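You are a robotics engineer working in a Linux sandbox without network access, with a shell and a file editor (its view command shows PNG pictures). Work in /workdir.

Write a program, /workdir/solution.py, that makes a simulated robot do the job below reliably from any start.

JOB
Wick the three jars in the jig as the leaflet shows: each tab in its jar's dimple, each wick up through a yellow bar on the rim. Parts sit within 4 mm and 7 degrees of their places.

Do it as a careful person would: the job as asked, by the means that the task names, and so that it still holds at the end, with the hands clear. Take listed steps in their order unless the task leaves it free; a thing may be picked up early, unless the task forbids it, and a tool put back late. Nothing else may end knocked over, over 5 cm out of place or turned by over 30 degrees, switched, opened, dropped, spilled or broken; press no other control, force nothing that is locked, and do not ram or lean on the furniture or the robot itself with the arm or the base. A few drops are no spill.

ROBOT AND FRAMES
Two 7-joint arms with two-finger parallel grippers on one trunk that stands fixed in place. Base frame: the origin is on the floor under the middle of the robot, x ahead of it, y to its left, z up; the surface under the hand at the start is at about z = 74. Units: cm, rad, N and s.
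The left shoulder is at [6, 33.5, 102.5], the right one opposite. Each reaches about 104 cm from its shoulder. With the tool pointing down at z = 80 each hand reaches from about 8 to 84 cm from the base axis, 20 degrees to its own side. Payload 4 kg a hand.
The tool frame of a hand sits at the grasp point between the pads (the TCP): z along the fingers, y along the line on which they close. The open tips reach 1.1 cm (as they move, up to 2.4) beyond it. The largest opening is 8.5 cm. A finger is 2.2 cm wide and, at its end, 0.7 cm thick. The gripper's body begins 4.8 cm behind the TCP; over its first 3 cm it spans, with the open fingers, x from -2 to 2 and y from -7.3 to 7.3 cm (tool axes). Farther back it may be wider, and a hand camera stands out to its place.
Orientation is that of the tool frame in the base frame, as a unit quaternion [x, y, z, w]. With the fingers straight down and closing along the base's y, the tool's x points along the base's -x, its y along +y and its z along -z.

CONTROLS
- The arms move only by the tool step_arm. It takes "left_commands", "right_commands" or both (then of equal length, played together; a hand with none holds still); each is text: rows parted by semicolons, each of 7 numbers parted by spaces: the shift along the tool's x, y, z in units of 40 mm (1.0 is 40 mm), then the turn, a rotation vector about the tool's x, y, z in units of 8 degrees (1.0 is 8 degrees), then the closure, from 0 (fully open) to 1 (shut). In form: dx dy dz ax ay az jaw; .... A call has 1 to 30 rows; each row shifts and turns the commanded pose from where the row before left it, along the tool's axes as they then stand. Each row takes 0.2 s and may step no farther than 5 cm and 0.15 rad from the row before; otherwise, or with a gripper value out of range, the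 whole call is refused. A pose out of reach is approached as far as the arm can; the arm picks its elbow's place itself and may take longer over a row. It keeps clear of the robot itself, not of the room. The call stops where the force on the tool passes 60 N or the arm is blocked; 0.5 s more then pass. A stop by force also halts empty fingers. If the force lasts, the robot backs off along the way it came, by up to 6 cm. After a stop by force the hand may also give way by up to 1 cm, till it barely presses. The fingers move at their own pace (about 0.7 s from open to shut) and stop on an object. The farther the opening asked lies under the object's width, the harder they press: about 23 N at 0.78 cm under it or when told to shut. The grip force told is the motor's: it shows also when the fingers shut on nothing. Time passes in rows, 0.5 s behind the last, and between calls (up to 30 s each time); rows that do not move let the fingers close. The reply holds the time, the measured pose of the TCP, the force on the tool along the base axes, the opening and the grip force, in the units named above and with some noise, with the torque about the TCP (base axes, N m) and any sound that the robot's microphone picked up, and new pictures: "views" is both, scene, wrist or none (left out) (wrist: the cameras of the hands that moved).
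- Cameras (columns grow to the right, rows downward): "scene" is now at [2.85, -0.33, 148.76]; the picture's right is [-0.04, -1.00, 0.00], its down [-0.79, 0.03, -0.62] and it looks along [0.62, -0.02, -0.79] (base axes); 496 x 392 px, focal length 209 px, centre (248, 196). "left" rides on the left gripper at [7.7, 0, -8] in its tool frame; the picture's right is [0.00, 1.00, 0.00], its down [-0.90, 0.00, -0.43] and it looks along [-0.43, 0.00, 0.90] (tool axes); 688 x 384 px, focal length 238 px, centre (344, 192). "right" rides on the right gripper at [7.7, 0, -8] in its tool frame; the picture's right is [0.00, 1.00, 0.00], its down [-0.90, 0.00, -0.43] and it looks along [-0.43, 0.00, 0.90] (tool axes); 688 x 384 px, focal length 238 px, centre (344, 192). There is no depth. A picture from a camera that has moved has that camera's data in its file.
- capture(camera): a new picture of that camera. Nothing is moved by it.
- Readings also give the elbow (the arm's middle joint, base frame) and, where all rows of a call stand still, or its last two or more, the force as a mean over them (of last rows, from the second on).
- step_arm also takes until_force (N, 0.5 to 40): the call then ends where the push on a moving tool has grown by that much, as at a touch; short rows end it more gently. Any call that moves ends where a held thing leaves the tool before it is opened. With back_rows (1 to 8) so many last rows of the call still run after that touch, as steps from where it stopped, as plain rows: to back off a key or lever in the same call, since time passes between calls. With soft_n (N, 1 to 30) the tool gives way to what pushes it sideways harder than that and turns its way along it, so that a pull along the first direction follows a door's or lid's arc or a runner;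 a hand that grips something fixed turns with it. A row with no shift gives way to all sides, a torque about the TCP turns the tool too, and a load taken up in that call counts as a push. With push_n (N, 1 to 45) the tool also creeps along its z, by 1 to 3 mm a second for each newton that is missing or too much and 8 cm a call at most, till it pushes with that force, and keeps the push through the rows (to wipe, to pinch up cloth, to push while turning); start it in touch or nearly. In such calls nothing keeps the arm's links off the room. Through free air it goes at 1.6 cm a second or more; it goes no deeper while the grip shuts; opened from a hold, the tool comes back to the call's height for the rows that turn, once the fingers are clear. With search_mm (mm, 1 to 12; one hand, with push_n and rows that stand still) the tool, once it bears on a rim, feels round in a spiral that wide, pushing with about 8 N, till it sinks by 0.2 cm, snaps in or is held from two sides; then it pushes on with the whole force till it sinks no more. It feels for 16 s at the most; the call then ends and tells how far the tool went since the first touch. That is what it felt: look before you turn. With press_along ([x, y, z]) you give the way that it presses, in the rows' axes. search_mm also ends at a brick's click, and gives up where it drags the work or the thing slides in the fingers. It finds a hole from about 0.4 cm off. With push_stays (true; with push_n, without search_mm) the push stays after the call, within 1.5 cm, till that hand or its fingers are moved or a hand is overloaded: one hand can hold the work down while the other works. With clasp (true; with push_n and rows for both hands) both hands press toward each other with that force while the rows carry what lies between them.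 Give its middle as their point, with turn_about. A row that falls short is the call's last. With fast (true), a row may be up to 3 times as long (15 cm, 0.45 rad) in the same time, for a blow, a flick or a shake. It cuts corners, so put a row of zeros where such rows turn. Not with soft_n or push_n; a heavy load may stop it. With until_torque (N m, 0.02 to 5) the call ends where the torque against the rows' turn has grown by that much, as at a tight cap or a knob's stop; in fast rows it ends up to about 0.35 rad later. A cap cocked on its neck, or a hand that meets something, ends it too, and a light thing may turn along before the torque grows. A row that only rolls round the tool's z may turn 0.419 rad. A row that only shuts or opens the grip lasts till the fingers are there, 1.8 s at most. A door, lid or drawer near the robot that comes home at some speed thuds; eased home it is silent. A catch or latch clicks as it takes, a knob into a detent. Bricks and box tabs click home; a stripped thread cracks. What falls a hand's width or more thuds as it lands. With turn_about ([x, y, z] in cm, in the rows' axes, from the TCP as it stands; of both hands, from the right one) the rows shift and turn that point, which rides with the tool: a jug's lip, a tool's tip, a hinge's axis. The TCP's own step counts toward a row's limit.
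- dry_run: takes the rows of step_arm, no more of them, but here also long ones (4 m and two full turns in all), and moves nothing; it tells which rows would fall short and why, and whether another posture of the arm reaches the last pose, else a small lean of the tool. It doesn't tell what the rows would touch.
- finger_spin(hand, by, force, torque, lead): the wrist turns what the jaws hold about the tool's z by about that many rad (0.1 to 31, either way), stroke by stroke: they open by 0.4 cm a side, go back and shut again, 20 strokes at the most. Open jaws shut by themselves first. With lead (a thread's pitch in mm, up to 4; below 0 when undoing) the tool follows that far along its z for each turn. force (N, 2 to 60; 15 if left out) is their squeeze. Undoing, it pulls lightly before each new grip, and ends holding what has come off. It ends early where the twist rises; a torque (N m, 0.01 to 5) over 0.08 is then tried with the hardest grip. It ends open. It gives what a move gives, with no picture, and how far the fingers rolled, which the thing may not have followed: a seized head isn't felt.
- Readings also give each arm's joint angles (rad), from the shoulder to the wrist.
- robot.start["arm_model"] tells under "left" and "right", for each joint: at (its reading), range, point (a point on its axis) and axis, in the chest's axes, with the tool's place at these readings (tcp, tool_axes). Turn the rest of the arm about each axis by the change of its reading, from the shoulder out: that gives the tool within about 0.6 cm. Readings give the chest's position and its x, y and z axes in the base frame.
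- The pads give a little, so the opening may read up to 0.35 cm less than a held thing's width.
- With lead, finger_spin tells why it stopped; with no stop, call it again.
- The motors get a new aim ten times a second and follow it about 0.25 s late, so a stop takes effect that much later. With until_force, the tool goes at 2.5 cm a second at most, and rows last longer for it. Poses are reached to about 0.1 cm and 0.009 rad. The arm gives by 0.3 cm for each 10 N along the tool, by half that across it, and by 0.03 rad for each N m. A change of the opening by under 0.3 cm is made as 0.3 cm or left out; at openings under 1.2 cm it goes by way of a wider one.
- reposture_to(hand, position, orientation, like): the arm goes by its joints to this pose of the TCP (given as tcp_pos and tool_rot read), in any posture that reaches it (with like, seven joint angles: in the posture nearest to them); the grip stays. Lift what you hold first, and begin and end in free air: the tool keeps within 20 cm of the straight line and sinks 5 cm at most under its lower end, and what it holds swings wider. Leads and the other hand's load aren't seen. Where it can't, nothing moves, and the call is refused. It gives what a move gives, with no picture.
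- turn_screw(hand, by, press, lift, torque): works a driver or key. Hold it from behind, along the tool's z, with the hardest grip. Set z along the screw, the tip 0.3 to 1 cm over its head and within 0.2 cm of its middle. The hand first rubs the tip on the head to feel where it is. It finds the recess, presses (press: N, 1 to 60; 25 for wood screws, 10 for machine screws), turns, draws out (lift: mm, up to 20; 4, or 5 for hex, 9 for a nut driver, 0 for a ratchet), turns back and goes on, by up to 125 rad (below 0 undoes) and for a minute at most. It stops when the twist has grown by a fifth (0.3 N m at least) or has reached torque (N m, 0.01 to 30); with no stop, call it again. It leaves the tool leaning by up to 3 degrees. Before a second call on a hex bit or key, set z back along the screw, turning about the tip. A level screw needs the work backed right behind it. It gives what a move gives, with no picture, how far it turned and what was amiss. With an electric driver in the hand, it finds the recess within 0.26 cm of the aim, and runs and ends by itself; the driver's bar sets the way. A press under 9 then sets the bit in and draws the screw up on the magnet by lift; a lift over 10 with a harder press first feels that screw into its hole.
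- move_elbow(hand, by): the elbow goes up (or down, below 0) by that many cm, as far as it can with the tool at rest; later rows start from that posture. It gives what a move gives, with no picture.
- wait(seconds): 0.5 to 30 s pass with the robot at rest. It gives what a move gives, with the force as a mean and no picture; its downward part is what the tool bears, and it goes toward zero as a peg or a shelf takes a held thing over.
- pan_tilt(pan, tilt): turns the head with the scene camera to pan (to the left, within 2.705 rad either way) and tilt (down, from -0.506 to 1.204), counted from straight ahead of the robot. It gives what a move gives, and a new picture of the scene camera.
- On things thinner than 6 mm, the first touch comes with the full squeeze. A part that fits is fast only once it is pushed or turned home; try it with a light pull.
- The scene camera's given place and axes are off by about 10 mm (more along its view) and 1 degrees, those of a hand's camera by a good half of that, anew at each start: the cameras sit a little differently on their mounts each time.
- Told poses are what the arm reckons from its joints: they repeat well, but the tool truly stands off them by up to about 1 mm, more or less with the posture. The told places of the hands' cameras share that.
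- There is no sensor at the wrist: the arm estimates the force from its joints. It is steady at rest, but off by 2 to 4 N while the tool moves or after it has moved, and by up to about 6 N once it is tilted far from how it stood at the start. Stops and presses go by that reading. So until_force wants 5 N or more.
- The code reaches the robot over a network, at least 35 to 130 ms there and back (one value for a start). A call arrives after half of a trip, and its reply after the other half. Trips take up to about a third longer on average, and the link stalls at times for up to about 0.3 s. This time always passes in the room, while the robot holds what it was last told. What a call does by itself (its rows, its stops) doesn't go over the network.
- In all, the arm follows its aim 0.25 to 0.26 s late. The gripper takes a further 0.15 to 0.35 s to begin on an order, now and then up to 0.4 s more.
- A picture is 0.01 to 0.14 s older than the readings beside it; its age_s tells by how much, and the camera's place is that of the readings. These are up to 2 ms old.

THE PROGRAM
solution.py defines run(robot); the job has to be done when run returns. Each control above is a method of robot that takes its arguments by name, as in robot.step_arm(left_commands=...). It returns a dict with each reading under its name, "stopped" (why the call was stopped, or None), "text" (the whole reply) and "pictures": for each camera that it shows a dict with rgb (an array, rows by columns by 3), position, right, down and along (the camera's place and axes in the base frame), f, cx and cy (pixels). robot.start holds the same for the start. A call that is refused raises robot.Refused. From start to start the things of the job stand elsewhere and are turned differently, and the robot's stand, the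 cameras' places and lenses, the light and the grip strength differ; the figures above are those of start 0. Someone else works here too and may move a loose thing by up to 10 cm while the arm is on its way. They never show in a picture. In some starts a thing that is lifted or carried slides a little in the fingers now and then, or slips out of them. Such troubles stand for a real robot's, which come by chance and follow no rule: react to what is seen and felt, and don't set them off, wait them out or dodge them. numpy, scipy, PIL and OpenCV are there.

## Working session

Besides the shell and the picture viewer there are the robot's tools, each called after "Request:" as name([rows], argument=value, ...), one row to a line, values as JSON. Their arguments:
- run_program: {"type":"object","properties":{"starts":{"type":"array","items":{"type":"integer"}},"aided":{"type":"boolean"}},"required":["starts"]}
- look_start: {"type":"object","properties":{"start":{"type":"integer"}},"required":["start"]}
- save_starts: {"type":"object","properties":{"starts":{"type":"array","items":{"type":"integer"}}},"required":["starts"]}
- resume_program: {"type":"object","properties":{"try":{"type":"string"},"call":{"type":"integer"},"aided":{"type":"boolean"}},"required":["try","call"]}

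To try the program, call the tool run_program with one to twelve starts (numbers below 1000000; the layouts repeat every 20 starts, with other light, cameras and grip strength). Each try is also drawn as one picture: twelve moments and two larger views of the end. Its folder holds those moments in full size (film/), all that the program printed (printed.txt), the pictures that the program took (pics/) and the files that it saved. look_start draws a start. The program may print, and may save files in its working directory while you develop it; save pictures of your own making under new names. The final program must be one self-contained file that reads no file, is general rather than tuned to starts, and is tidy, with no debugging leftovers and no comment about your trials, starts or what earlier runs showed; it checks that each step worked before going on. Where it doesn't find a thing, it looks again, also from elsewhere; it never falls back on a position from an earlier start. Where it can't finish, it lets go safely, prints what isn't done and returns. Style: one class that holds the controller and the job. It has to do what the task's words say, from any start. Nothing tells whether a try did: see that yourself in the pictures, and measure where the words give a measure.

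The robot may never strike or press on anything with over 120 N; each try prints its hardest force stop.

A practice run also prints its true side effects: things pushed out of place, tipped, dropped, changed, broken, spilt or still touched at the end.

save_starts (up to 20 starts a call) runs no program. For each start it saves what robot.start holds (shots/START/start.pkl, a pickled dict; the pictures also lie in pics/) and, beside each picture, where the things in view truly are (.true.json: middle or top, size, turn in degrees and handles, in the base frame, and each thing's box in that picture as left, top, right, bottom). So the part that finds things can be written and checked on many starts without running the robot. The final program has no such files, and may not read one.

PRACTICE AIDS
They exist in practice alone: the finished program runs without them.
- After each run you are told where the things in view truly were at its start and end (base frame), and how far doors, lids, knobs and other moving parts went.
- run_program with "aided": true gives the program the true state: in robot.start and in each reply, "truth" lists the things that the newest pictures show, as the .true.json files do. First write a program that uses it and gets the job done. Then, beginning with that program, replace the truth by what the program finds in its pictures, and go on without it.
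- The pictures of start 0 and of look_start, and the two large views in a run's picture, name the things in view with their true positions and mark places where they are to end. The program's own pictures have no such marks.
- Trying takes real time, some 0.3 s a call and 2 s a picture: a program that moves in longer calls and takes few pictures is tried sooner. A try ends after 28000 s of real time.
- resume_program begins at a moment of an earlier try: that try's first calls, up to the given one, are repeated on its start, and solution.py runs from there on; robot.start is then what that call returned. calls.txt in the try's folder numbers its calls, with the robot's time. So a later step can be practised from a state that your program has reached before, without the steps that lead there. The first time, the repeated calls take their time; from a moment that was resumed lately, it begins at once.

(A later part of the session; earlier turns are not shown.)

```bash
cd /workdir && cat src/c_motion.py src/d_look.py
```

```text
class WickingJob:
    """Drives the two arms and does the job."""

    def __init__(self, robot):
        self.robot = robot
        self.reading = robot.start
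        self.aim = {hand: self.pose(hand) for hand in HANDS}
        self.gap = {hand: FULL_GAP for hand in HANDS}
        self.mount = {hand: np.zeros(6) for hand in HANDS}
        self.wood = {hand: np.zeros(3) for hand in HANDS}
        self.parked = set()
        self.load = None
        self.table = 74.0
        self.wall = -47.0
        self.things = []
        self.jig = None
        self.stations = [Record(slot=slot, parts={}, tries=dict.fromkeys(KINDS, 0)) for slot in (1, 0, -1)]

    # ------------------------------------------------------------------ kinematics

    def pose(self, hand):
        return (np.array(self.reading[hand + "_tcp_pos"], float),
                Rotation.from_quat(self.reading[hand + "_tool_rot"]).as_matrix())

    def joints(self, hand):
        return np.array(self.reading[hand + "_joint angles"], float)

    def forward(self, hand, q):
        """TCP, tool axes, joint points and joint axes for a batch of postures."""
        model = self.robot.start["arm_model"][hand]
        axes = np.tile(np.array(self.robot.start["chest axes"], float).T, (len(q), 1, 1))
        shift = np.tile(np.array(self.robot.start["chest position"], float), (len(q), 1))
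        points, directions = [], []
        for i in range(7):
            point, axis = np.array(model["point"][i]), unit(np.array(model["axis"][i]))
            points.append(axes @ point + shift)
            directions.append(axes @ axis)
            axes = axes @ turn(np.outer(q[:, i] - model["at"][i], axis))
            shift = points[-1] - axes @ point
        return (axes @ np.array(model["tcp"]) + shift, axes @ np.array(model["tool_axes"]).T,
                np.stack(points, 1), np.stack(directions, 1))

    def ik_step(self, hand, q, place, axes):
        """The least joint motion toward these poses, as the arm makes it, and what was missing."""
        tcp, now, points, directions = self.forward(hand, q)
        jacobian = np.concatenate([np.cross(directions, tcp[:, None] - points) / 100, directions], 2)
        miss = np.concatenate([(place - tcp) / 100, rotvec(axes @ now.transpose(0, 2, 1))], 1)
        square = jacobian.transpose(0, 2, 1) @ jacobian + 1e-5 * np.eye(6)
        step = (jacobian @ np.linalg.solve(square, miss[..., None]))[..., 0]
        step /= np.maximum(1, np.abs(step).max(1, keepdims=True) / 0.4)
        return q + step, np.linalg.norm(miss * [100, 100, 100, 20, 20, 20], axis=1)

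    def ease(self, hand, q):
        """Room left to joint limits, wall and other arm: 1 is plenty, 0 is none."""
        limits = np.array(self.robot.start["arm_model"][hand]["range"])
        tcp, axes, points, _ = self.forward(hand, q)
        room = np.minimum(q - limits[:, 0], limits[:, 1] - q).min(1)
        links = np.concatenate([points[:, 2:], (tcp - 6 * axes[:, :, 2])[:, None],
                                (tcp + axes @ [6.0, 0.0, -9.0])[:, None]], 1)
        other = HANDS[hand == "left"]
        far_tcp, _, far, _ = self.forward(other, self.joints(other)[None])
        far = np.concatenate([far[0, 2:], (far[0, 6:] + far_tcp) / 2, far_tcp])
        apart = np.linalg.norm(links[:, :, None] - far, axis=-1).min((1, 2))
        return np.min([(room - 0.05) / 0.35, (q[:, 3] - 0.3) / 0.5, (apart - 17) / 6,
                       (links[..., 1].min(1) - 8 - self.wall) / 5,
                       (points[:, 3, 2] - self.table - 25) / 10,
                       (points[:, 4:, 2].min(1) - self.table - 11) / 4, np.ones(len(q))], 0)

    def follow(self, hand, q, place, axes, steps):
        """Predict straight moves: the end postures, the least ease on the way, the joint travel."""
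        start, start_axes, _, _ = self.forward(hand, q)
        swing = rotvec(axes @ start_axes.transpose(0, 2, 1))
        least, travel = np.ones(len(q)), np.zeros(len(q))
        for share in [*np.linspace(0, 1, steps + 1)[1:], 1.0, 1.0]:
            after, miss = self.ik_step(hand, q, start + share * (place - start),
                                       turn(share * swing) @ start_axes)
            travel += np.linalg.norm(after - q, axis=1)
            q = after
            least = np.minimum(least, self.ease(hand, q))
        return q, np.where(miss < 0.2, least, -1 - miss), travel

    def postures(self, hand, place, axes):
        """Postures with the elbow swung to either side for each pose: (pose index, q, ease)."""
        model = self.robot.start["arm_model"][hand]
        sense = np.sign(model["axis"][0][2])
        swings = np.array([-0.7, -0.35, 0.0, 0.35, 0.7])
        index, swing = np.repeat(np.arange(len(place)), len(swings)), np.tile(swings, len(place))
        place, axes = place[index], axes[index]
        reach = place - 31 * axes[:, :, 2] - model["point"][1]
        bearing = np.arctan2(reach[:, 1], reach[:, 0])
        roll = wrap(np.arctan2(axes[:, 0, 1], -axes[:, 1, 1]) - bearing)
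        q = np.tile([0.0, 0.65, 0.0, 1.55, 0.0, 0.7, 0.0], (len(index), 1))
        q[:, 0], q[:, 2], q[:, 6] = sense * bearing + swing, 1.8 * swing, sense * roll
        for _ in range(16):
            q, miss = self.ik_step(hand, q, place, axes)
        q = wrap(q)
        return index, q, np.where(miss < 0.05, self.ease(hand, q), -1 - miss)

    def floor(self, points):
        """The height of the table, or of a tray's floor, under these points."""
        inside = [beside(tray, points) < 0 for tray in self.known("tray")]
        return self.table + TRAY_FLOOR * np.any([np.zeros(points.shape[:-1]), *inside], 0)

    def clearance(self, place, axes, gap, ignore=()):
        """The least distance of the hand, at each of these poses, from the room and the known things."""
        shape = hand_hull(gap)
        hull = place[:, None] + shape @ axes.transpose(0, 2, 1)
        above = (hull[..., 2] - self.floor(hull)) * np.where(shape[:, 2] > -2, 4.0, 0.5)
        least = np.minimum(above, hull[..., 1] - self.wall - 1).min(1)
        for thing in self.things:
            if not any(thing is other for other in ignore):
                least = np.minimum(least, distance_to(thing, hull).min(1))
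        return least

    def choose(self, hand, plans):
        """The best of these plans, with the posture to begin it in; None if the arm can follow none.

        A plan has a list of poses, joined by straight moves, and a cost of its own.
        """
        plans, best = sorted(plans, key=lambda plan: plan.cost), None
        for first in range(0, len(plans), 150):
            if best and best.total < plans[first].cost + 2.5:
                break
            for plan in self.rehearse(hand, plans[first:first + 150]):
                if best is None or plan.total < best.total:
                    best = plan
        return best

    def rehearse(self, hand, plans):
        """The plans that the arm can follow, once for each posture, with their whole cost."""
        legs = [(np.array([plan.poses[i][0] for plan in plans]),
                 np.array([plan.poses[i][1] for plan in plans])) for i in range(len(plans[0].poses))]
        index, first, least = self.postures(hand, *legs[0])
        q, travel = first, 0.3 * np.linalg.norm(first - self.joints(hand), axis=1)
        for before, (place, axes) in zip(legs, legs[1:]):
            index, first, least, q, travel = (a[least > 0] for a in (index, first, least, q, travel))
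            if not len(index):
                return []
            length = np.linalg.norm(place - before[0], axis=1).max()
            swing = np.linalg.norm(rotvec(axes @ before[1].transpose(0, 2, 1)), axis=1).max()
            q, ease, moved = self.follow(hand, q, place[index], axes[index],
                                         int(max(length / 4, swing / 0.2)) + 1)
            least, travel = np.minimum(least, ease), travel + moved
        return [Record(**vars(plans[index[i]]), posture=first[i],
                       total=plans[index[i]].cost + 6 * (1 - least[i]) ** 2 + 0.4 * travel[i])
                for i in np.flatnonzero(least > 0)]

    # ------------------------------------------------------------------ motion

    def send(self, hand, rows, **options):
        """Play rows of (shift, turn) in the tool's axes, with the opening last asked for."""
        jaw = float(np.clip(1 - self.gap[hand] / FULL_GAP, 0, 1))
        text = "; ".join(" ".join(f"{v:.5f}" for v in (*shift / 4, *swing / (8 * DEG), jaw))
                         for shift, swing in rows)
        self.reading = self.robot.step_arm(**{hand + "_commands": text}, **options)
        return self.reading["stopped"]

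    def move(self, hand, place, axes=None, step=4.0, **options):
        """Go straight to a pose; tells why the move was stopped, if it was."""
        start, start_axes = self.aim[hand]
        place, axes = np.array(place, float), start_axes if axes is None else axes
        swing = rotvec(start_axes.T @ axes)
        count = int(max(np.linalg.norm(place - start) / step, np.linalg.norm(swing) / 0.14)) + 1
        rows = [((start_axes @ turn(swing * k / count)).T @ (place - start) / count, swing / count)
                for k in range(count)]
        stopped = None
        while rows and not stopped:
            stopped, rows = self.send(hand, rows[:30], **options), rows[30:]
        reached, reached_axes = self.pose(hand)
        if not stopped and (np.linalg.norm(reached - place) > 0.6
                            or np.linalg.norm(rotvec(reached_axes.T @ axes)) > 2.5 * DEG):
            stopped = "the arm fell short"
        self.aim[hand] = (reached, reached_axes) if stopped else (place, axes)
        return stopped

    def set_gap(self, hand, gap):
        """Open or shut the fingers; gives the opening that they then have."""
        self.gap[hand] = gap
        self.send(hand, [(np.zeros(3), np.zeros(3))])
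        return self.reading[hand + "_finger_gap"]

    def rise(self, hand):
        """Go straight up until the fingers are above everything on the table."""
        place = self.aim[hand][0]
        if place[2] < self.table + TRAVEL_HEIGHT - 0.5:
            self.move(hand, [*place[:2], self.table + TRAVEL_HEIGHT], step=3.0)

    def home(self, hand, out=0.0):
        axes = tool_axes(0.0, 5 * DEG)
        plans = [Record(poses=[(np.array([42 - less / 2, SIDE[hand] * (28 + out - less), self.table + 27]),
                                axes)], cost=less) for less in (0, 4, 8, 12)]
        return self.choose(hand, plans)

    def swing_is_clear(self, hand, posture):
        """Whether the arm can go by its joints to a posture without coming near anything."""
        q = np.linspace(self.joints(hand), posture, 12)
        place, axes, _, _ = self.forward(hand, q)
        ease = self.ease(hand, q)
        return ease.min() >= min(ease[0], 0) - 0.1 and self.clearance(place, axes, FULL_GAP)[1:].min() > 1

    def travel(self, hand, plan):
        """Bring the empty hand to a plan's first pose, if need be by way of a pose high and near."""
        self.rise(hand)
        self.parked.discard(hand)
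        for stop in ([] if self.swing_is_clear(hand, plan.posture) else [self.home(hand)]) + [plan]:
            if stop is None:
                continue
            place, axes = stop.poses[0]
            try:
                self.reading = self.robot.reposture_to(
                    hand=hand, position=[float(v) for v in place], like=[float(v) for v in stop.posture],
                    orientation=[float(v) for v in Rotation.from_matrix(axes).as_quat()])
            except self.robot.Refused:
                return False
            arrived = not self.reading["stopped"] and np.linalg.norm(self.pose(hand)[0] - place) < 0.6
            self.aim[hand] = (place, axes) if arrived else self.pose(hand)
            if not arrived:
                return False
        return True

    def park(self, hand):
        plan = self.home(hand, 18.0 if hand == "left" else 4.0)
        if hand not in self.parked and plan and self.travel(hand, plan):
            self.parked.add(hand)

    # ------------------------------------------------------------------ looking

    def known(self, kind):
        return [thing for thing in self.things if thing.kind == kind]

    def loose(self, kind):
        """The known parts of a kind that are not in their places."""
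        return [part for part in self.known(kind)
                if not any(station.parts.get(kind) is part for station in self.stations)]

    def note(self, kind, at, axes):
        self.things.append(Record(kind=kind, at=at, axes=axes))
        return self.things[-1]

    def forget(self, *things):
        self.things = [thing for thing in self.things if not any(thing is other for other in things)]

    def look(self, hand):
        self.send(hand, [(np.zeros(3), np.zeros(3))] * 2, views="wrist")
        view = make_view(self.reading["pictures"][hand], self.mount[hand], self.pose(hand),
                         self.reading[hand + "_finger_gap"])
        return tint(hide_hand(view, 2 if self.load else 4), self.wood[hand])

    def tour(self, hand, centre, vantages=VANTAGES):
        """Views of the table round a point, from several sides."""
        side, views = SIDE[hand], []
        inward = unit(np.array([58.0, 20.0 * side, centre[2] + 1e-3]) - centre) * [1, 1, 0]
        self.set_gap(hand, FULL_GAP)
        for heading, lean, (x, y, z) in vantages:
            plans = []
            for shift, swing in itertools.product((0, 4, 8, 12), (0, -25, 25, -50, 50)):
                axes = tool_axes((heading * side + swing) * DEG, lean * DEG)
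                place = centre + [x, y * side, z] + shift * inward - axes @ CAMERA
                if self.clearance(place[None], axes[None], FULL_GAP)[0] > 2:
                    plans.append(Record(poses=[(place, axes)], cost=shift / 4 + abs(swing) / 25))
            plan = self.choose(hand, plans)
            if plan and self.travel(hand, plan):
                views.append(self.look(hand))
        return views

    def glance(self, hand):
        """Two slanting views of what the hand has just let go of, from above it."""
        (place, axes), views = self.aim[hand], []
        for angle in (135, 225, 180, 100, 260, 50, 310):
            there = place + 9 * level(bearing(np.cross(UP, axes[:, 1])) + angle * DEG)
            if (self.follow(hand, self.joints(hand)[None], there, axes, 5)[1][0] > 0
                    and self.clearance(np.linspace(self.aim[hand][0], there, 6), axes[None], FULL_GAP).min() > 1):
                self.move(hand, there)
                views.append(self.look(hand))
            if len(views) == 2:
                break
        return views or [self.look(hand)]

    def survey(self, hand):
        """Find the tray on a hand's side, calibrate that hand's camera over it, and find the parts."""
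        side = SIDE[hand]
        for x, y in ((53, 22), (58, 34), (58, 10), (44, 22)):
            views = self.tour(hand, np.array([x, y * side, self.table]), OVERVIEW)
            if not views:
                continue
            self.wood[hand] = wood_colour(views, self.table)
            trays = [tray for tray in find_trays([tint(views[0], self.wood[hand])], self.table)
                     if side * tray[0][1] > 0]
            if not trays:
                continue
            tray = trays[-(side > 0)][0]
            if hand == "right":
                self.find_room(views, tray)
            centre = tray - [4, 3 * side, 0]
            views += self.tour(hand, centre)
            if len(views) < 4:
                continue
            self.mount[hand], specks, misfit = calibrate(views, centre, self.table + TRAY_FLOOR)
            on_tray = np.linalg.norm(specks - tray, axis=1) < 10
            if misfit > 0.4 or on_tray.sum() < 15:
                self.mount[hand] = np.zeros(6)
                continue
            off = np.median(specks[on_tray, 2]) - TRAY_FLOOR - self.table
            self.table += off - np.clip(off, -0.35, 0.35)
            self.wood[hand] = wood_colour(views, self.table)
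            views = [tint(view, self.wood[hand]) for view in views]
            for at, yaw in find_trays(views, self.table) or trays:
                self.forget(*[old for old in self.known("tray") if np.linalg.norm(old.at - at) < 10])
                self.note("tray", at, spin(yaw))
            if not self.locate_jig(hand, views):
                return False
            for kind in KINDS:
                if HAND_FOR[kind] == hand:
                    self.scan(kind, views, centre)
            return True
        return False

    def find_room(self, views, tray):
        """The wall to the right of the right tray, and the leaflet behind the middle of the table."""
        at, _, score = find_border(views, tray - [0, 16, 0], -np.pi / 2, 30, 36, edge)
        self.wall = at[1] + 1 if score > 0.45 else tray[1] - 28
        at, yaw, score = find_border(views, np.array([68, tray[1] + 22, self.table]), 0.0, 25, 14, to_paper)
        self.forget(*self.known("leaflet"))
        if score > 0.4:
            self.note("leaflet", at + [-0.5, 6, 0], spin(yaw))

    def locate_jig(self, hand, views):
        """Find the jig anywhere between the trays; what stands in it is taken to have gone with it."""
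        for y in (0, 10, -10, None):
            empty = [station.slot for station in self.stations if not station.parts]
            filled = [station.slot for station in self.stations if station.parts]
            at, axes, score = find_jig(views, self.table, (60, 2), (18, 24), empty, filled)
            if score > 0.5:
                self.jig = self.jig or self.note("jig", at, axes)
                self.shift_jig(at, axes)
                return True
            if y is None:
                return False
            views = self.tour(hand, np.array([60.0, y, self.table]))

    def shift_jig(self, at, axes):
        swing, before = axes @ self.jig.axes.T, self.jig.at
        for thing in [self.jig, *(part for station in self.stations for part in station.parts.values())]:
            thing.at, thing.axes = at + swing @ (thing.at - before), swing @ thing.axes

    def refit_jig(self, views):
        empty = [station.slot for station in self.stations if not station.parts]
        at, axes, score = fit_contours(views, jig_contours(empty), self.jig.at, self.jig.axes,
                                       (0.4, 0.4, 0, 0, 0, 0.03))
        if score > 0.42:
            self.shift_jig(at, axes)
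        return score > 0.42

    def refit(self, part, views, contours=None, least=0.5):
        """Follow a part's small shifts over the table; tells whether it is still seen there."""
        if part.kind == "bar":
            at, axes, score = fit_bar(views, part.at, part.axes, (1, 1, 0, 0, 0, 0.3))
        else:
            contours = contours or (rim_contours() if part.kind == "jar" else wick_contours())
            at, axes, score = fit_contours(views, contours, part.at, part.axes,
                                           (0.5, 0.5, 0, 0, 0, 0.1 * (tilt(part.axes) > 45 * DEG)))
        if score > least:
            part.at, part.axes = at, axes
        return score > least

    def scan(self, kind, views, centre, half=18.0):
        """Find anew the loose parts of a kind round a point."""
        def supports(spot):
            tops = [heights(thing)[1] for thing in (self.jig, *self.known("jar")) if beside(thing, spot) < 0]
            return [self.floor(spot), *tops, *(top - BAR_FEET for top in tops[1:])]

        def take(fits, least, apart):
            for at, axes, score in sorted(fits, key=lambda fit: -fit[2]):
                spot = middle(Record(kind=kind, at=at, axes=axes))
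                if (score > least and len(self.known(kind)) < 3
                        and all(np.linalg.norm(middle(part) - spot) > apart for part in self.known(kind))
                        and all(distance_to(leaflet, spot) > 0.5 for leaflet in self.known("leaflet"))):
                    self.note(kind, at, axes)

        self.forget(*[part for part in self.loose(kind) if np.abs(middle(part) - centre)[:2].max() < half - 4])
        points = grid(centre, half, 0.2, self.table)
        points[..., 2] = np.where(beside(self.jig, points) < 0, heights(self.jig)[1], self.floor(points))
        if kind == "bar":
            take(find_bars(views, centre, half, self.table, supports), 0.55, 1.3)
        elif kind == "jar":
            take(find_upright(views, rim_contours, points), 0.53, 5.0)
        else:
            take(find_upright(views, wick_contours, points), 0.65, 1.0)
            if len(self.known(kind)) < 3:
                take(find_fallen_wicks(views, centre, half, self.table), 0.62, 1.0)

    def search(self, hand, kind, near):
        """Look for the parts of a kind, first round a point and then farther afield."""
        near = np.array([*near[:2], self.table])
        side = SIDE[hand]
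        farther = [np.array([x, y * side, self.table]) for x in (44, 66) for y in (-14, 12, 36)]
        for centre in [near, *sorted(farther, key=lambda spot: np.linalg.norm(spot - near))]:
            views = self.tour(hand, centre)
            if len(views) < 3:
                continue
            if np.linalg.norm(centre - self.jig.at) < 16:
                if not self.refit_jig(views):
                    self.locate_jig(hand, views)
                for station in self.stations:
                    self.judge(station, views)
            self.scan(kind, views, centre)
            if len(self.known(kind)) == 3:
                return

    # ------------------------------------------------------------------ checking

    def seat(self, kind, station):
        """Where a part of this kind belongs at a station."""
        if kind == "jar":
            return self.jig.at + self.jig.axes @ [station.slot * POCKET_PITCH, 0, POCKET_FLOOR]
        return station.parts["jar"].at + UP * (DIMPLE_FLOOR if kind == "wick" else JAR_HEIGHT - BAR_FEET)

    def jar_is_seated(self, station, views):
        jar = station.parts["jar"]
        return self.refit(jar, views, least=0.45) and np.linalg.norm(jar.at - self.seat("jar", station)) < 0.5

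    def wick_is_seated(self, station, views):
        wick, seat = station.parts["wick"], self.seat("wick", station)
        wick.at, wick.axes, _ = fit_contours(views, wick_contours(), seat, np.eye(3), (0.3, 0.3, 0, 0.1, 0.1, 0))
        return (trace(views, stick_contours(), wick.at[None], wick.axes)[0] > 0.4
                and np.linalg.norm(wick.at - seat) < 0.33 and tilt(wick.axes) < 5 * DEG)

    def bar_is_seated(self, station, views):
        bar, seat = station.parts["bar"], self.seat("bar", station)
        across = self.jig.axes @ spin(np.pi / 2)
        bar.at, bar.axes, score = fit_bar(views, seat, across, (0.5, 0.5, 0.1, 0.03, 0.03, 0.2))
        threaded = fit_contours(views, stick_contours(16, 6.8), bar.at - UP * (JAR_HEIGHT - BAR_FEET - DIMPLE_FLOOR),
                                np.eye(3), (0.12, 0.12, 0, 0, 0, 0))[2]
        return (score > 0.6 and threaded > 0.3 and np.linalg.norm(bar.at - seat) < 0.37
                and abs(bar.axes[2, 0]) < 3 * DEG and abs(bar.axes[:, 0] @ self.jig.axes[:, 0]) < 6 * DEG)

    def judge(self, station, views):
        """Check a station's topmost part; one that is not in its place is forgotten, to be found anew."""
        if not station.parts:
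            return True
        kind = KINDS[len(station.parts) - 1]
        spots = self.seat(kind, station) + circle(2.0, 0.0, 8)[0] + UP * {"jar": 5.8, "wick": 5.0, "bar": 1.0}[kind]
        views = [view for view in views if in_sight(view, spots).mean() > 0.8]
        if not views:
            return True
        if kind != "jar":
            self.refit(station.parts["jar"], views)
        if {"jar": self.jar_is_seated, "wick": self.wick_is_seated, "bar": self.bar_is_seated}[kind](station, views):
            return True
        self.forget(station.parts.pop(kind))
        return False
```

```bash
cd /workdir && cat src/e_job.py src/z_log.py; cat runs/008_start1/trace.txt | head -150
```

```text
    # ------------------------------------------------------------------ planning a carry

    def grips(self, part, frame, leans):
        """Ways to take a part from above; the leans are those of the tool once `frame` stands upright."""
        standing = tilt(part.axes) < 45 * DEG
        for heading, lean in itertools.product(np.arange(0, 360, 90 if part.kind == "bar" else 30) * DEG, leans):
            axes = frame @ tool_axes(heading, lean)
            slant = np.arctan2(axes[2, 0], -axes[2, 2])
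            if axes[2, 2] > -0.4 or abs(axes[2, 1]) > 0.5:
                continue
            grip = Record(axes=axes, heading=heading, cost=2 * abs(lean - 25 * DEG) + abs(axes[2, 1]))
            if part.kind == "jar":
                yield Record(**vars(grip), width=2 * JAR_RADIUS, gap=7.6,
                             place=part.at + part.axes[:, 2] * (4.8 if standing else 3.2))
            elif part.kind == "wick" and standing:
                ahead = 1.1 * np.cos(lean) + 2.4 * np.sin(lean) - 0.85
                yield Record(**vars(grip), width=WICK_WIDTH, gap=3.0,
                             place=part.at + frame @ ((WICK_LENGTH + 0.2) * UP - ahead * level(heading)))
            else:
                yield from self.low_grips(part, grip, slant)

    def low_grips(self, part, grip, slant):
        """Grips on a flat-lying part, with the lowest corner of the pads just above its support."""
        if part.kind == "wick":
            spot, width, lifts = part.at + 3.6 * part.axes[:, 2], WICK_WIDTH, (0.15,)
        else:
            by_ends = abs(grip.axes[:, 1] @ part.axes[:, 0]) > 0.7
            spot, width, lifts = middle(part), 2 * BAR_HALF[int(not by_ends)], (0.25, 0.6, 1.0)
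            grip.cost += 0.5 * (not by_ends)
        tip, sin, cos = tip_reach(width), np.sin(abs(slant)), np.cos(slant)
        wedge = np.clip(0.75 / np.tan(2 * abs(slant) + 1e-6), -1.0, 1.0)
        ahead = np.sign(slant) * (tip * sin - 1.1 * cos + wedge) * unit(np.cross(UP, grip.axes[:, 1]))
        support = max(self.floor(spot), spot[2] - 0.8)
        for lift in lifts:
            place = np.array([*spot[:2], support + lift + 1.1 * sin + tip * cos]) - ahead
            yield Record(**{**vars(grip), "cost": grip.cost + 5 * (lift - lifts[0])}, place=place, width=width,
                         gap=min(FULL_GAP, max(width + 1.6, 3.0)))

    def carry_height(self, part, foot):
        """How high a part's foot has to pass on the straight way to a place."""
        way = np.linspace(middle(part), foot, 40)
        reach = {"jar": 5.2, "wick": 2.2, "bar": 6.0}[part.kind]
        tops = [heights(thing)[1] for thing in self.things if thing is not part and thing.kind != "leaflet"
                and distance_to(thing, way * [1, 1, 0] + middle(thing)[2] * UP).min() < reach]
        return max([self.table + TRAY_LIP, heights(part)[0], *tops]) + 1.0

    def plan_carry(self, hand, part, goals, frame, leans, slack=0.0):
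        """The best way to carry a part to one of the goals: (foot, yaw of `frame` there, cost)."""
        turning = tilt(frame) > 40 * DEG
        highs = [self.carry_height(part, foot) + 4.0 * turning for foot, _, _ in goals]
        under = [thing for station in self.stations for thing in station.parts.values()
                 if thing.kind == "wick" and np.linalg.norm((thing.at - goals[0][0])[:2]) < 1]
        plans = []
        for grip in self.grips(part, frame, leans):
            room = min(self.clearance(grip.place[None], grip.axes[None], gap, [part])[0]
                       for gap in (grip.gap, grip.width))
            if room < 0.15:
                continue
            swings = spin(np.array([yaw for _, yaw, _ in goals])) @ frame.T
            places = (np.array([foot for foot, _, _ in goals]) + UP * BODIES[part.kind][2] / 2
                      + swings @ (grip.place - middle(part)))
            rooms = self.clearance(places + slack * UP, swings @ grip.axes, min(FULL_GAP, grip.width + 1.2),
                                   [part, *under])
            for (foot, yaw, cost), high, swing, place, there in zip(goals, highs, swings, places, rooms):
                if there < 0.3 or np.linalg.norm(rotvec(swing)) > 160 * DEG:
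                    continue
                cost += grip.cost + 2 * max(0, 1 - room) + 2 * max(0, 0.8 - there)
                cost += 0.8 * abs(np.sin(grip.heading + yaw - bearing(self.jig.axes[:, 0]))) * (part.kind != "bar")
                hover = max(self.table + TRAVEL_HEIGHT, grip.place[2] + 8)
                poses = [(np.array([*grip.place[:2], hover]), grip.axes), (grip.place, grip.axes),
                         (grip.place + UP * (high - heights(part)[0]), grip.axes),
                         (place + UP * (high - foot[2]), swing @ grip.axes), (place + slack * UP, swing @ grip.axes)]
                plans.append(Record(poses=poses, cost=cost, grip=grip, foot=foot))
        return self.choose(hand, plans)

    def plan_seating(self, hand, part, station):
        if tilt(part.axes) > (35 if part.kind == "wick" else 15) * DEG:
            return None
        yaws = bearing(self.jig.axes[:, 0]) + np.arange(90, 450, 180 if part.kind == "bar" else 30) * DEG
        goals = [(self.seat(part.kind, station), yaw, 0.0) for yaw in yaws]
        return self.plan_carry(hand, part, goals, part.axes, np.array([15, 25, 35]) * DEG)

    def free_spots(self, hand, part):
        """Places on the bare table in front of the trays, the nearest to a part first."""
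        spots = grid((45, 16 * SIDE[hand]), (8, 20), 4.0, self.table).reshape(-1, 3)
        room = np.min([spots[:, 1] - self.wall - 8, *(distance_to(thing, spots + UP) for thing in self.things
                                                      if thing is not part)], 0)
        chosen = []
        for spot in sorted(spots[room > 6], key=lambda spot: np.linalg.norm(spot - part.at)):
            if all(np.linalg.norm(spot - other) > 9 for other in chosen):
                chosen.append(spot)
        return chosen[:5]

    def plan_righting(self, hand, part):
        """A way to stand a part on the bare table, a bar turned as it will be needed.

        A bar on its back is turned on to its side first.
        """
        frames = [part.axes]
        if part.kind == "bar" and tilt(part.axes) > 125 * DEG:
            frames = [part.axes @ turn([sense * np.pi / 2, 0, 0]) for sense in (-1, 1)]
        across = bearing(self.jig.axes[:, 1])
        goals = [(spot, across + off, 0.03 * np.linalg.norm(spot - part.at) + 3 * abs(np.sin(off)) * (part.kind == "bar"))
                 for spot in self.free_spots(hand, part) for off in np.arange(0, 360, 30) * DEG]
        plans = [self.plan_carry(hand, part, goals, frame, np.arange(-55, 80, 10) * DEG, 0.6)
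                 for frame in frames if goals]
        return min(filter(None, plans), key=lambda plan: plan.total, default=None)

    # ------------------------------------------------------------------ handling

    def fetch(self, hand, part, plan):
        """Come down on a part, following it by eye, and grip it; tells whether it is held."""
        grip, (at, axes) = plan.grip, (part.at, part.axes)
        if not self.travel(hand, plan):
            return False
        near = max(heights(part)[1] + 3.5 - grip.place[2], 3.0)
        for rise, options in ((near, {}), (0.0, {"step": 1.5, "until_force": 8}), (0.0, {"step": 0.5})):
            view = self.look(hand)
            spots = part.at + line((0, 0, 0), BODIES[part.kind][2] * UP, 6)[0] @ part.axes.T
            if in_sight(view, spots).mean() > 0.8 and not self.refit(part, [view]):
                return False
            swing = part.axes @ axes.T
            if np.linalg.norm(part.at - at) > 0.8 or np.linalg.norm(rotvec(swing)) > 8 * DEG:
                return False
            if self.gap[hand] != grip.gap:
                self.set_gap(hand, grip.gap)
            if self.move(hand, part.at + swing @ (grip.place - at) + rise * UP, swing @ grip.axes, **options):
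                return False
        self.set_gap(hand, max(0.0, grip.width - 0.8))
        self.load = Record(hand=hand, part=part, width=grip.width)
        return self.holds()

    def holds(self):
        gap = self.reading[self.load.hand + "_finger_gap"]
        return abs(gap - self.load.width) < min(0.35, self.load.width / 2)

    def haul(self, place, axes=None, **options):
        """Move the hand with its load; tells whether it still has it and nothing was in the way."""
        hand, part = self.load.hand, self.load.part
        before, before_axes = self.aim[hand]
        stopped = self.move(hand, place, axes, **{"step": 3.0, **options})
        swing = self.aim[hand][1] @ before_axes.T
        part.at, part.axes = self.aim[hand][0] + swing @ (part.at - before), swing @ part.axes
        return self.holds() and (not stopped or "until_force" in options)

    def bring(self, foot, **options):
        """Move the load's foot to a place, a bar squarely across the jig."""
        part, (place, axes) = self.load.part, self.aim[self.load.hand]
        off = wrap(bearing(self.jig.axes[:, 1]) - bearing(part.axes[:, 0]), np.pi)
        swing = spin(off if part.kind == "bar" else 0.0)
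        return self.haul(foot + swing @ (place - part.at), swing @ axes, **options)

    def watch_load(self):
        """Look where the load sits in the fingers; gives the view."""
        view, part = self.look(self.load.hand), self.load.part
        self.refit(part, [view], tab_contours() if part.kind == "wick" else None)
        return view

    def take_aim(self, station):
        """Look at the load and at the station under it; tells whether both are as expected."""
        view = self.watch_load()
        found = self.refit_jig([view])
        if self.load.part.kind == "wick":
            found = self.refit(station.parts["jar"], [view], least=0.55) or found
        return found and self.holds()

    def lower_into(self, station):
        """Lower the load until it rests in its seat; where it rests too high, feel round for the seat."""
        part = self.load.part
        entries, slack = {"jar": ((2.2,), 0.6), "wick": ((1.4,), 0.25), "bar": ((4.6, 1.3), 0.3)}[part.kind]
        for entry in entries:
            if not (self.take_aim(station) and self.bring(self.seat(part.kind, station) + entry * UP, step=1.0,
                                                          until_force=6)):
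                return False
        ahead, aside = self.jig.axes[:, 0], self.jig.axes[:, 1]
        for left, shift in zip(range(5, -1, -1), ((0, 0), (0, 1), (0, -1), (1, 0), (-1, 0), (0, 0))):
            if not self.take_aim(station):
                return False
            seat = self.seat(part.kind, station)
            spot = seat + 0.2 * (shift[0] * ahead + shift[1] * aside)
            if not (self.bring([*spot[:2], part.at[2]]) and self.bring(spot - UP, step=0.4, until_force=5)):
                return False
            high = part.at[2] - seat[2]
            if high < slack or not left:
                return high < 0.8
            self.bring(part.at + 0.8 * UP)
        return False

    def let_go(self):
        """Open the fingers and rise clear of what they held."""
        hand, self.load, width = self.load.hand, None, self.load.width
        self.set_gap(hand, min(FULL_GAP, width + 1.3))
        self.rise(hand)
        self.set_gap(hand, FULL_GAP)

    def put_down(self):
        """Set the load down on the bare table, or where it is if no free place can be reached."""
        hand, part = self.load.hand, self.load.part
        place, axes = self.aim[hand]
        for spot in self.free_spots(hand, part):
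            there = place + spot - part.at + UP * (self.carry_height(part, spot) - spot[2])
            if self.holds() and self.follow(hand, self.joints(hand)[None], there, axes, 12)[1][0] > 0:
                if self.haul([*place[:2], there[2]]):
                    self.haul(there)
                break
        self.lower_to_rest()

    def lower_to_rest(self):
        if self.holds():
            drop = heights(self.load.part)[0] - self.table
            self.haul(self.aim[self.load.hand][0] - UP * (drop + 0.6), step=0.4, until_force=5)
        self.let_go()

    def carry(self, hand, part, plan, station=None):
        """Carry a part to a station or to the bare table, and check the outcome by eye."""
        kind = part.kind
        arrived = self.fetch(hand, part, plan) and self.haul(*plan.poses[2])
        if arrived and station:
            self.watch_load()
        arrived = arrived and self.haul(*plan.poses[3])
        if arrived and station and self.lower_into(station):
            part.at = np.array([*part.at[:2], self.seat(kind, station)[2]])
            station.parts[kind] = part
            self.let_go()
            views = self.glance(hand)
            self.refit_jig(views)
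            if self.judge(station, views):
                return
        elif arrived and not station:
            self.lower_to_rest()
        elif self.load and self.holds():
            self.put_down()
        elif self.load:
            self.let_go()
        self.rise(hand)
        self.forget(part)
        self.search(hand, kind, middle(part))

    # ------------------------------------------------------------------ the job

    def tackle(self, kind, station):
        """Take one step toward having a part of this kind in its place at a station."""
        seat = self.seat(kind, station)
        in_the_way = [part for other in KINDS if other != kind for part in self.loose(other)
                      if np.linalg.norm((middle(part) - seat)[:2]) < 4.5]
        hand = HAND_FOR[in_the_way[0].kind if in_the_way else kind]
        self.park(HANDS[hand == "left"])
        if not in_the_way and not self.loose(kind):
            self.search(hand, kind, seat - [6, -16 * SIDE[hand], 0])
        parts = in_the_way or sorted(self.loose(kind), key=lambda part: np.linalg.norm(part.at - seat))
        for part in [] if in_the_way else parts:
            plan = self.plan_seating(hand, part, station)
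            if plan:
                return self.carry(hand, part, plan, station)
        for part in parts:
            plan = self.plan_righting(hand, part)
            if plan:
                return self.carry(hand, part, plan)
        station.tries[kind] += TRIES // 2

    def next_step(self):
        """All jars, then all wicks, then all bars, from the far pocket to the near one."""
        for done, kind in enumerate(KINDS):
            for station in self.stations:
                if len(station.parts) == done and station.tries[kind] < TRIES:
                    station.tries[kind] += 1
                    return kind, station
        return None

    def inspect(self):
        """Look the whole jig over; tells whether all that was placed is still in its place."""
        self.park("left")
        views = self.tour("right", self.jig.at, INSPECTION)
        if len(views) < 2 or not self.refit_jig(views):
            return True
        for station in self.stations:
            kind = KINDS[len(station.parts) - 1]
            if not self.judge(station, views):
                self.search("right", kind, self.jig.at)
                return False
        return True

    def work(self):
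        for hand in ("right", "left"):
            self.park(HANDS[hand == "left"])
            if not self.survey(hand):
                print(f"The things on the {hand} were not found.")
                return
        while True:
            step = self.next_step()
            if step:
                self.tackle(*step)
            elif self.inspect():
                return

    def finish(self):
        """Let go safely, take the hands clear and tell what is left undone."""
        if self.load:
            self.put_down()
        for hand in HANDS:
            self.park(hand)
        for station, name in zip(self.stations, ("far", "middle", "near")):
            for kind in KINDS[len(station.parts):]:
                print(f"Not done: the {kind} at the {name} pocket.")


def run(robot):
    job = WickingJob(robot)
    try:
        job.work()
    except robot.Refused as refusal:
        print("The robot refused a call:", refusal)
    finally:
        job.finish()


# ---- development logging (not part of the final program)
import pickle,time
class Rec:
    def __init__(s,r): s.r=r; s.start=r.start; s.Refused=r.Refused; s.log=[]; s.n=0; s.add(r.start); s.truth=r.start.get('truth')
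    def add(s,o):
        if o.get('pictures'):
            s.truth=o.get('truth'); s.log.append(dict({k:v for k,v in o.items() if k not in('pictures','text')},tag='/'.join(STACK[-2:]),n=s.n,pics={c:{k:v for k,v in p.items() if k!='rgb'} for c,p in o['pictures'].items()}))
    def __getattr__(s,n):
        def f(**kw):
            s.n+=1
            try: o=getattr(s.r,n)(**kw)
            except s.Refused as e: say('!REFUSED',n,str(e)[:150]); raise
            s.add(o)
            if o.get('stopped') and 'as much as was asked' not in o['stopped']: say('!STOP',n,o['stopped'][:80])
            if any(w in o['text'] for w in('thud','click','crack','shatter','sound','heard')): say('!SOUND',[l for l in o['text'].split('\n') if any(w in l for w in('thud','click','crack','sound','heard'))])
            return o
        return f
STACK=[]; LOG=open('trace.txt','w'); JOB=[]
def fmt(x):
    if isinstance(x,Record):
        if hasattr(x,'kind'): return f'{x.kind}{fmt(x.at)}t{tilt(x.axes)/DEG:.0f}y{bearing(x.axes[:,0])/DEG:.0f}'
        if hasattr(x,'slot'): return f'slot{x.slot}'
        if hasattr(x,'grip'): g=x.grip; b=x.poses[4][1]; return f'plan(w{g.width} A{bearing(np.cross(UP,g.axes[:,1]))/DEG:.0f} l{np.arctan2(g.axes[2,0],-g.axes[2,2])/DEG:.0f} B{bearing(np.cross(UP,b[:,1]))/DEG:.0f} l{np.arctan2(b[2,0],-b[2,2])/DEG:.0f} to{fmt(x.foot)} c{x.cost:.1f}/{x.total:.1f})'
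        return 'R'
    if isinstance(x,np.ndarray): return f'<t{tilt(x)/DEG:.1f}y{bearing(x[:,0])/DEG:.1f}>' if x.shape==(3,3) else '['+' '.join(f'{v:.2f}' for v in x)+']' if x.ndim==1 and len(x)<8 else 'A'
    if isinstance(x,(float,np.floating)): return f'{x:.2f}'
    if isinstance(x,tuple): return '('+' '.join(map(fmt,x))+')'
    if isinstance(x,list): return f'#{len(x)}' if not x or not isinstance(x[0],tuple) or len(x[0])!=3 or not isinstance(x[0][2],float) else ' '.join(map(fmt,sorted(x,key=lambda f:-f[2])[:5]))
    return str(x)
def say(*a):
    j=JOB[0]; t=f"{j.robot.n} t{j.reading['time']:.0f} "+' '*len(STACK)+' '.join(map(str,a)); LOG.write(t+'\n'); LOG.flush()
    if str(a[0])[0]=='!': print(t[:170])
def logged(f,name,enter=False,loud=lambda a,r:False):
    def g(*a,**k):
        b=[x for x in a if not isinstance(x,WickingJob)]
        if enter: say(('!' if name in('search','put_down') else '')+name,*map(fmt,b))
        STACK.append(name)
        try: r=f(*a,**k)
        finally: STACK.pop()
        if not enter or r is not None: say(('!' if loud(b,r) else '')+'='+name,*([] if enter else [fmt(x) for x in b if isinstance(x,(Record,str))]),fmt(r))
        return r
    return g
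for n in 'survey search scan carry fetch lower_into put_down inspect locate_jig tackle glance tour'.split(): setattr(WickingJob,n,logged(getattr(WickingJob,n),n,True,lambda a,r:r is False))
for n in 'plan_seating plan_righting jar_is_seated wick_is_seated bar_is_seated note take_aim travel'.split(): setattr(WickingJob,n,logged(getattr(WickingJob,n),n,False,(lambda a,r:r is not None) if n=='plan_righting' else lambda a,r:r is not None and not r))
def top(f,name):
    g=logged(f,name)
    return lambda *a,**k:(f if STACK and STACK[-1].startswith('find_') else g)(*a,**k)
for n in 'fit_contours fit_bar find_upright find_bars find_fallen_wicks find_jig find_border calibrate'.split(): globals()[n]=top(globals()[n],n)
_bring=WickingJob.bring
def bring(s,foot,**k):
    r=_bring(s,foot,**k); say('bring',fmt(np.array(foot)),'->',fmt(s.load.part.at),k.get('until_force',''),r); return r
WickingJob.bring=bring
_init=WickingJob.__init__
def init(s,r): _init(s,r); JOB[:]=[s]
WickingJob.__init__=init
_run=run
def run(robot):
    robot=Rec(robot)
    try: _run(robot)
    finally: pickle.dump((robot.log,JOB[0].mount,JOB[0].wood),open('log2.pkl','wb'))
1 t6 =travel left R True
1 t6 survey right
1 t6  tour right [53.00 -22.00 74.00] #1
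4 t17   =travel right R True
5 t18  =tour #1
5 t18  =find_border ([62.50 -66.90 74.00] -1.57 0.69)
5 t18  =find_border ([80.90 -13.75 74.00] 0.01 0.78)
5 t18  =note leaflet leaflet[80.40 -7.75 74.00]t0y1
5 t18  tour right [58.50 -32.75 74.00]
7 t21   =travel right R True
9 t27   =travel right R True
11 t30   =travel right R True
13 t34   =travel right R True
16 t44   =travel right R True
17 t46  =tour #5
17 t46  =calibrate ([0.66 -0.06 -0.83 -0.00 0.01 0.01] A 0.13)
17 t46  =note tray tray[62.75 -37.00 74.00]t0y90
17 t46  locate_jig right #6
17 t46   =find_jig ([62.27 -9.41 74.00] <t0.0y-35.9> 0.63)
17 t46   =note jig jig[62.27 -9.41 74.00]t0y-36
17 t46  =locate_jig True
17 t46  scan wick #6 [58.50 -32.75 74.00]
17 t46   =find_upright ([68.36 -43.98 74.40] <t0.0y0.0> 0.80) ([68.36 -36.97 74.40] <t0.0y0.0> 0.79) ([68.36 -29.96 74.40] <t0.0y0.0> 0.79) ([56.07 -37.15 74.40] <t0.0y0.0> 0.40) ([61.76 -36.95 74.40] <t0.0y0.0> 0.38)
17 t46   =note wick wick[68.36 -43.98 74.40]t0y0
17 t46   =note wick wick[68.36 -36.97 74.40]t0y0
17 t46   =note wick wick[68.36 -29.96 74.40]t0y0
17 t46  scan bar #6 [58.50 -32.75 74.00]
17 t46   =find_bars ([58.86 -43.57 74.40] <t0.0y6.6> 0.86) ([46.95 -28.11 74.00] <t0.0y-112.8> 0.85) ([58.86 -37.08 74.40] <t0.0y-177.7> 0.82)
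17 t46   =note bar bar[58.86 -43.57 74.40]t0y7
17 t46   =note bar bar[46.95 -28.11 74.00]t0y-113
17 t46   =note bar bar[58.86 -37.08 74.40]t0y-178
17 t46 =survey True
18 t54 =travel right R True
18 t54 survey left
18 t54  tour left [53.00 22.00 74.00] #1
20 t58   =travel left R True
21 t60  =tour #1
21 t60  tour left [59.61 19.76 74.00]
23 t62   =travel left R True
25 t67   =travel left R True
27 t70   =travel left R True
29 t76   =travel left R True
32 t87   =travel left R True
33 t88  =tour #5
33 t88  =calibrate ([0.31 -0.11 -0.65 0.01 -0.00 -0.01] A 0.11)
33 t88  =note tray tray[64.13 22.74 74.00]t0y86
33 t88  locate_jig left #6
33 t88   =find_jig ([62.31 -9.41 74.00] <t0.0y-36.0> 0.56)
33 t88  =locate_jig True
33 t88  scan jar #6 [59.61 19.76 74.00]
33 t88   =find_upright ([57.96 25.41 74.40] <t0.0y0.0> 0.69) ([69.03 21.99 74.40] <t0.0y0.0> 0.68) ([59.53 17.09 74.40] <t0.0y0.0> 0.68) ([55.24 15.06 74.40] <t0.0y0.0> 0.39) ([56.06 20.59 74.40] <t0.0y0.0> 0.38)
33 t88   =note jar jar[57.96 25.41 74.40]t0y0
33 t88   =note jar jar[69.03 21.99 74.40]t0y0
33 t88   =note jar jar[59.53 17.09 74.40]t0y0
33 t88 =survey True
33 t88 tackle jar slot1
33 t88  =plan_seating left jar[59.53 17.09 74.40]t0y0 slot1 plan(w5.6 A-60 l25 B-36 l25 to[69.19 -14.41 75.20] c0.0/1.0)
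33 t88  carry left jar[59.53 17.09 74.40]t0y0 plan(w5.6 A-60 l25 B-36 l25 to[69.19 -14.41 75.20] c0.0/1.0) slot1
33 t88   fetch left jar[59.53 17.09 74.40]t0y0 plan(w5.6 A-60 l25 B-36 l25 to[69.19 -14.41 75.20] c0.0/1.0)
34 t93    =travel left plan(w5.6 A-60 l25 B-36 l25 to[69.19 -14.41 75.20] c0.0/1.0) True
35 t94    =fit_contours ([59.56 17.17 74.40] <t0.0y0.0> 0.65)
38 t97    =fit_contours ([59.53 17.09 74.40] <t0.0y0.0> 0.67)
40 t101    =fit_contours ([59.57 17.06 74.40] <t0.0y0.0> 0.68)
42 t103   =fetch True
44 t105   =fit_contours ([59.54 17.06 77.60] <t0.0y-0.0> 0.71)
45 t108   lower_into slot1
46 t109     =fit_contours ([69.23 -14.48 77.60] <t0.0y24.0> 0.75)
46 t109     =fit_contours ([62.25 -9.36 74.00] <t0.0y-35.9> 0.61)
46 t109    =take_aim slot1 True
47 t110    bring [69.13 -14.34 77.40] -> [69.13 -14.34 77.40] 6 True
48 t111     =fit_contours ([69.24 -14.40 77.40] <t0.0y24.0> 0.73)
48 t111     =fit_contours ([62.27 -9.37 74.00] <t0.0y-35.8> 0.61)
48 t111    =take_aim slot1 True
49 t112    bring [69.15 -14.35 77.40] -> [69.15 -14.35 77.40]  True
50 t114    bring [69.15 -14.35 74.20] -> [69.20 -14.37 75.58] 5 True
50 t114   =lower_into True
53 t118   glance left
57 t122   =glance #2
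57 t122   =fit_contours ([62.26 -9.33 74.00] <t0.0y-35.9> 0.64)
57 t122    =fit_contours ([69.07 -14.26 75.20] <t0.1y24.0> 0.64)
57 t122   =jar_is_seated slot1 True
57 t122 tackle jar slot0
57 t122  =plan_seating left jar[69.03 21.99 74.40]t0y0 slot0 plan(w5.6 A0 l25 B-36 l25 to[62.26 -9.33 75.20] c0.0/0.5)
57 t122  carry left jar[69.03 21.99 74.40]t0y0 plan(w5.6 A0 l25 B-36 l25 to[62.26 -9.33 75.20] c0.0/0.5) slot0
57 t122   fetch left jar[69.03 21.99 74.40]t0y0 plan(w5.6 A0 l25 B-36 l25 to[62.26 -9.33 75.20] c0.0/0.5)
58 t125    =travel left plan(w5.6 A0 l25 B-36 l25 to[62.26 -9.33 75.20] c0.0/0.5) True
59 t126    =fit_contours ([69.09 21.96 74.40] <t0.0y0.0> 0.69)
62 t129    =fit_contours ([69.12 21.99 74.40] <t0.0y0.0> 0.71)
64 t132    =fit_contours ([69.11 21.99 74.40] <t0.0y0.0> 0.74)
66 t135   =fetch True
68 t137   =fit_contours ([68.95 22.02 77.60] <t0.0y0.0> 0.74)
69 t140   lower_into slot0
70 t141     =fit_contours ([62.30 -9.31 77.60] <t0.0y-35.9> 0.75)
70 t141     =fit_contours ([62.30 -9.33 74.00] <t0.0y-35.8> 0.59)
70 t141    =take_aim slot0 True
71 t142    bring [62.30 -9.33 77.40] -> [62.30 -9.33 77.40] 6 True
72 t143     =fit_contours ([62.28 -9.33 77.40] <t0.0y-35.9> 0.76)
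72 t143     =fit_contours ([62.30 -9.36 74.00] <t0.0y-35.8> 0.58)
72 t143    =take_aim slot0 True
73 t143    bring [62.30 -9.36 77.40] -> [62.30 -9.36 77.40]  True
74 t146    bring [62.30 -9.36 74.20] -> [62.31 -9.37 75.20] 5 True
74 t146   =lower_into True
77 t150   glance left
81 t154   =glance #2
81 t154   =fit_contours ([62.24 -9.30 74.00] <t0.0y-35.8> 0.64)
81 t154    =fit_contours ([62.28 -9.39 75.20] <t0.2y-36.0> 0.63)
81 t154   =jar_is_seated slot0 True
81 t154 tackle jar slot-1
81 t154  =plan_seating left jar[57.96 25.41 74.40]t0y0 slot-1 plan(w5.6 A0 l25 B-36 l25 to[55.35 -4.33 75.20] c0.0/0.6)
81 t154  carry left jar[57.96 25.41 74.40]t0y0 plan(w5.6 A0 l25 B-36 l25 to[55.35 -4.33 75.20] c0.0/0.6) slot-1
81 t154   fetch left jar[57.96 25.41 74.40]t0y0 plan(w5.6 A0 l25 B-36 l25 to[55.35 -4.33 75.20] c0.0/0.6)
82 t157    =travel left plan(w5.6 A0 l25 B-36 l25 to[55.35 -4.33 75.20] c0.0/0.6) True
83 t158    =fit_contours ([57.97 25.41 74.40] <t0.0y0.0> 0.70)
86 t161    =fit_contours ([58.00 25.42 74.40] <t0.0y0.0> 0.72)
88 t164    =fit_contours ([58.03 25.47 74.40] <t0.0y0.0> 0.74)
90 t167   =fetch True
92 t169   =fit_contours ([57.93 25.38 77.60] <t0.0y0.0> 0.73)
93 t172   lower_into slot-1
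94 t173     =fit_contours ([55.41 -4.41 77.60] <t0.0y-35.8> 0.72)
94 t173     =fit_contours ([62.31 -9.34 74.00] <t0.0y-35.8> 0.62)
94 t173    =take_aim slot-1 True
95 t174    bring [55.42 -4.37 77.40] -> [55.42 -4.37 77.40] 6 True
96 t175     =fit_contours ([55.46 -4.39 77.40] <t0.0y-35.8> 0.73)
96 t175     =fit_contours ([62.32 -9.37 74.00] <t0.0y-36.0> 0.62)
96 t175    =take_aim slot-1 True
97 t176    bring [55.45 -4.36 77.40] -> [55.45 -4.36 77.40]  True
98 t177    bring [55.45 -4.36 74.20] -> [55.50 -4.41 75.77] 5 True
98 t177   =lower_into True
101 t181   glance left
105 t186   =glance #2
105 t186   =fit_contours ([62.22 -9.28 74.00] <t0.0y-36.0> 0.67)
105 t186    =fit_contours ([55.35 -4.35 75.20] <t0.1y-35.5> 0.55)
105 t186   =jar_is_seated slot-1 True
105 t186 tackle wick slot1
106 t189  =travel left R True
106 t189  =plan_seating right wick[68.36 -29.96 74.40]t0y0 slot1 plan(w0.3 A-60 l25 B-36 l25 to[69.02 -14.22 75.80] c0.0/0.5)
106 t189  carry right wick[68.36 -29.96 74.40]t0y0 plan(w0.3 A-60 l25 B-36 l25 to[69.02 -14.22 75.80] c0.0/0.5) slot1
106 t189   fetch right wick[68.36 -29.96 74.40]t0y0 plan(w0.3 A-60 l25 B-36 l25 to[69.02 -14.22 75.80] c0.0/0.5)
107 t194    =travel right plan(w0.3 A-60 l25 B-36 l25 to[69.02 -14.22 75.80] c0.0/0.5) True
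108 t195    =fit_contours ([68.34 -29.96 74.40] <t0.0y0.0> 0.70)
111 t198    =fit_contours ([68.36 -29.96 74.40] <t0.0y0.0> 0.65)
113 t201    =fit_contours ([68.33 -29.98 74.40] <t0.0y0.0> 0.61)
115 t203   =fetch True
117 t205   =fit_contours ([68.34 -29.98 82.00] <t0.0y-0.0> 0.81)
118 t207   lower_into slot1
119 t208     =fit_contours ([69.05 -14.27 82.00] <t0.0y24.0> 0.38)
119 t208     =fit_contours ([62.29 -9.35 74.00] <t0.0y-36.0> 0.78)
119 t208     =fit_contours ([69.08 -14.28 75.20] <t0.1y24.0> 0.64)
119 t208    =take_aim slot1 True
120 t211    bring [69.08 -14.28 77.20] -> [69.08 -14.28 77.20] 6 True
```

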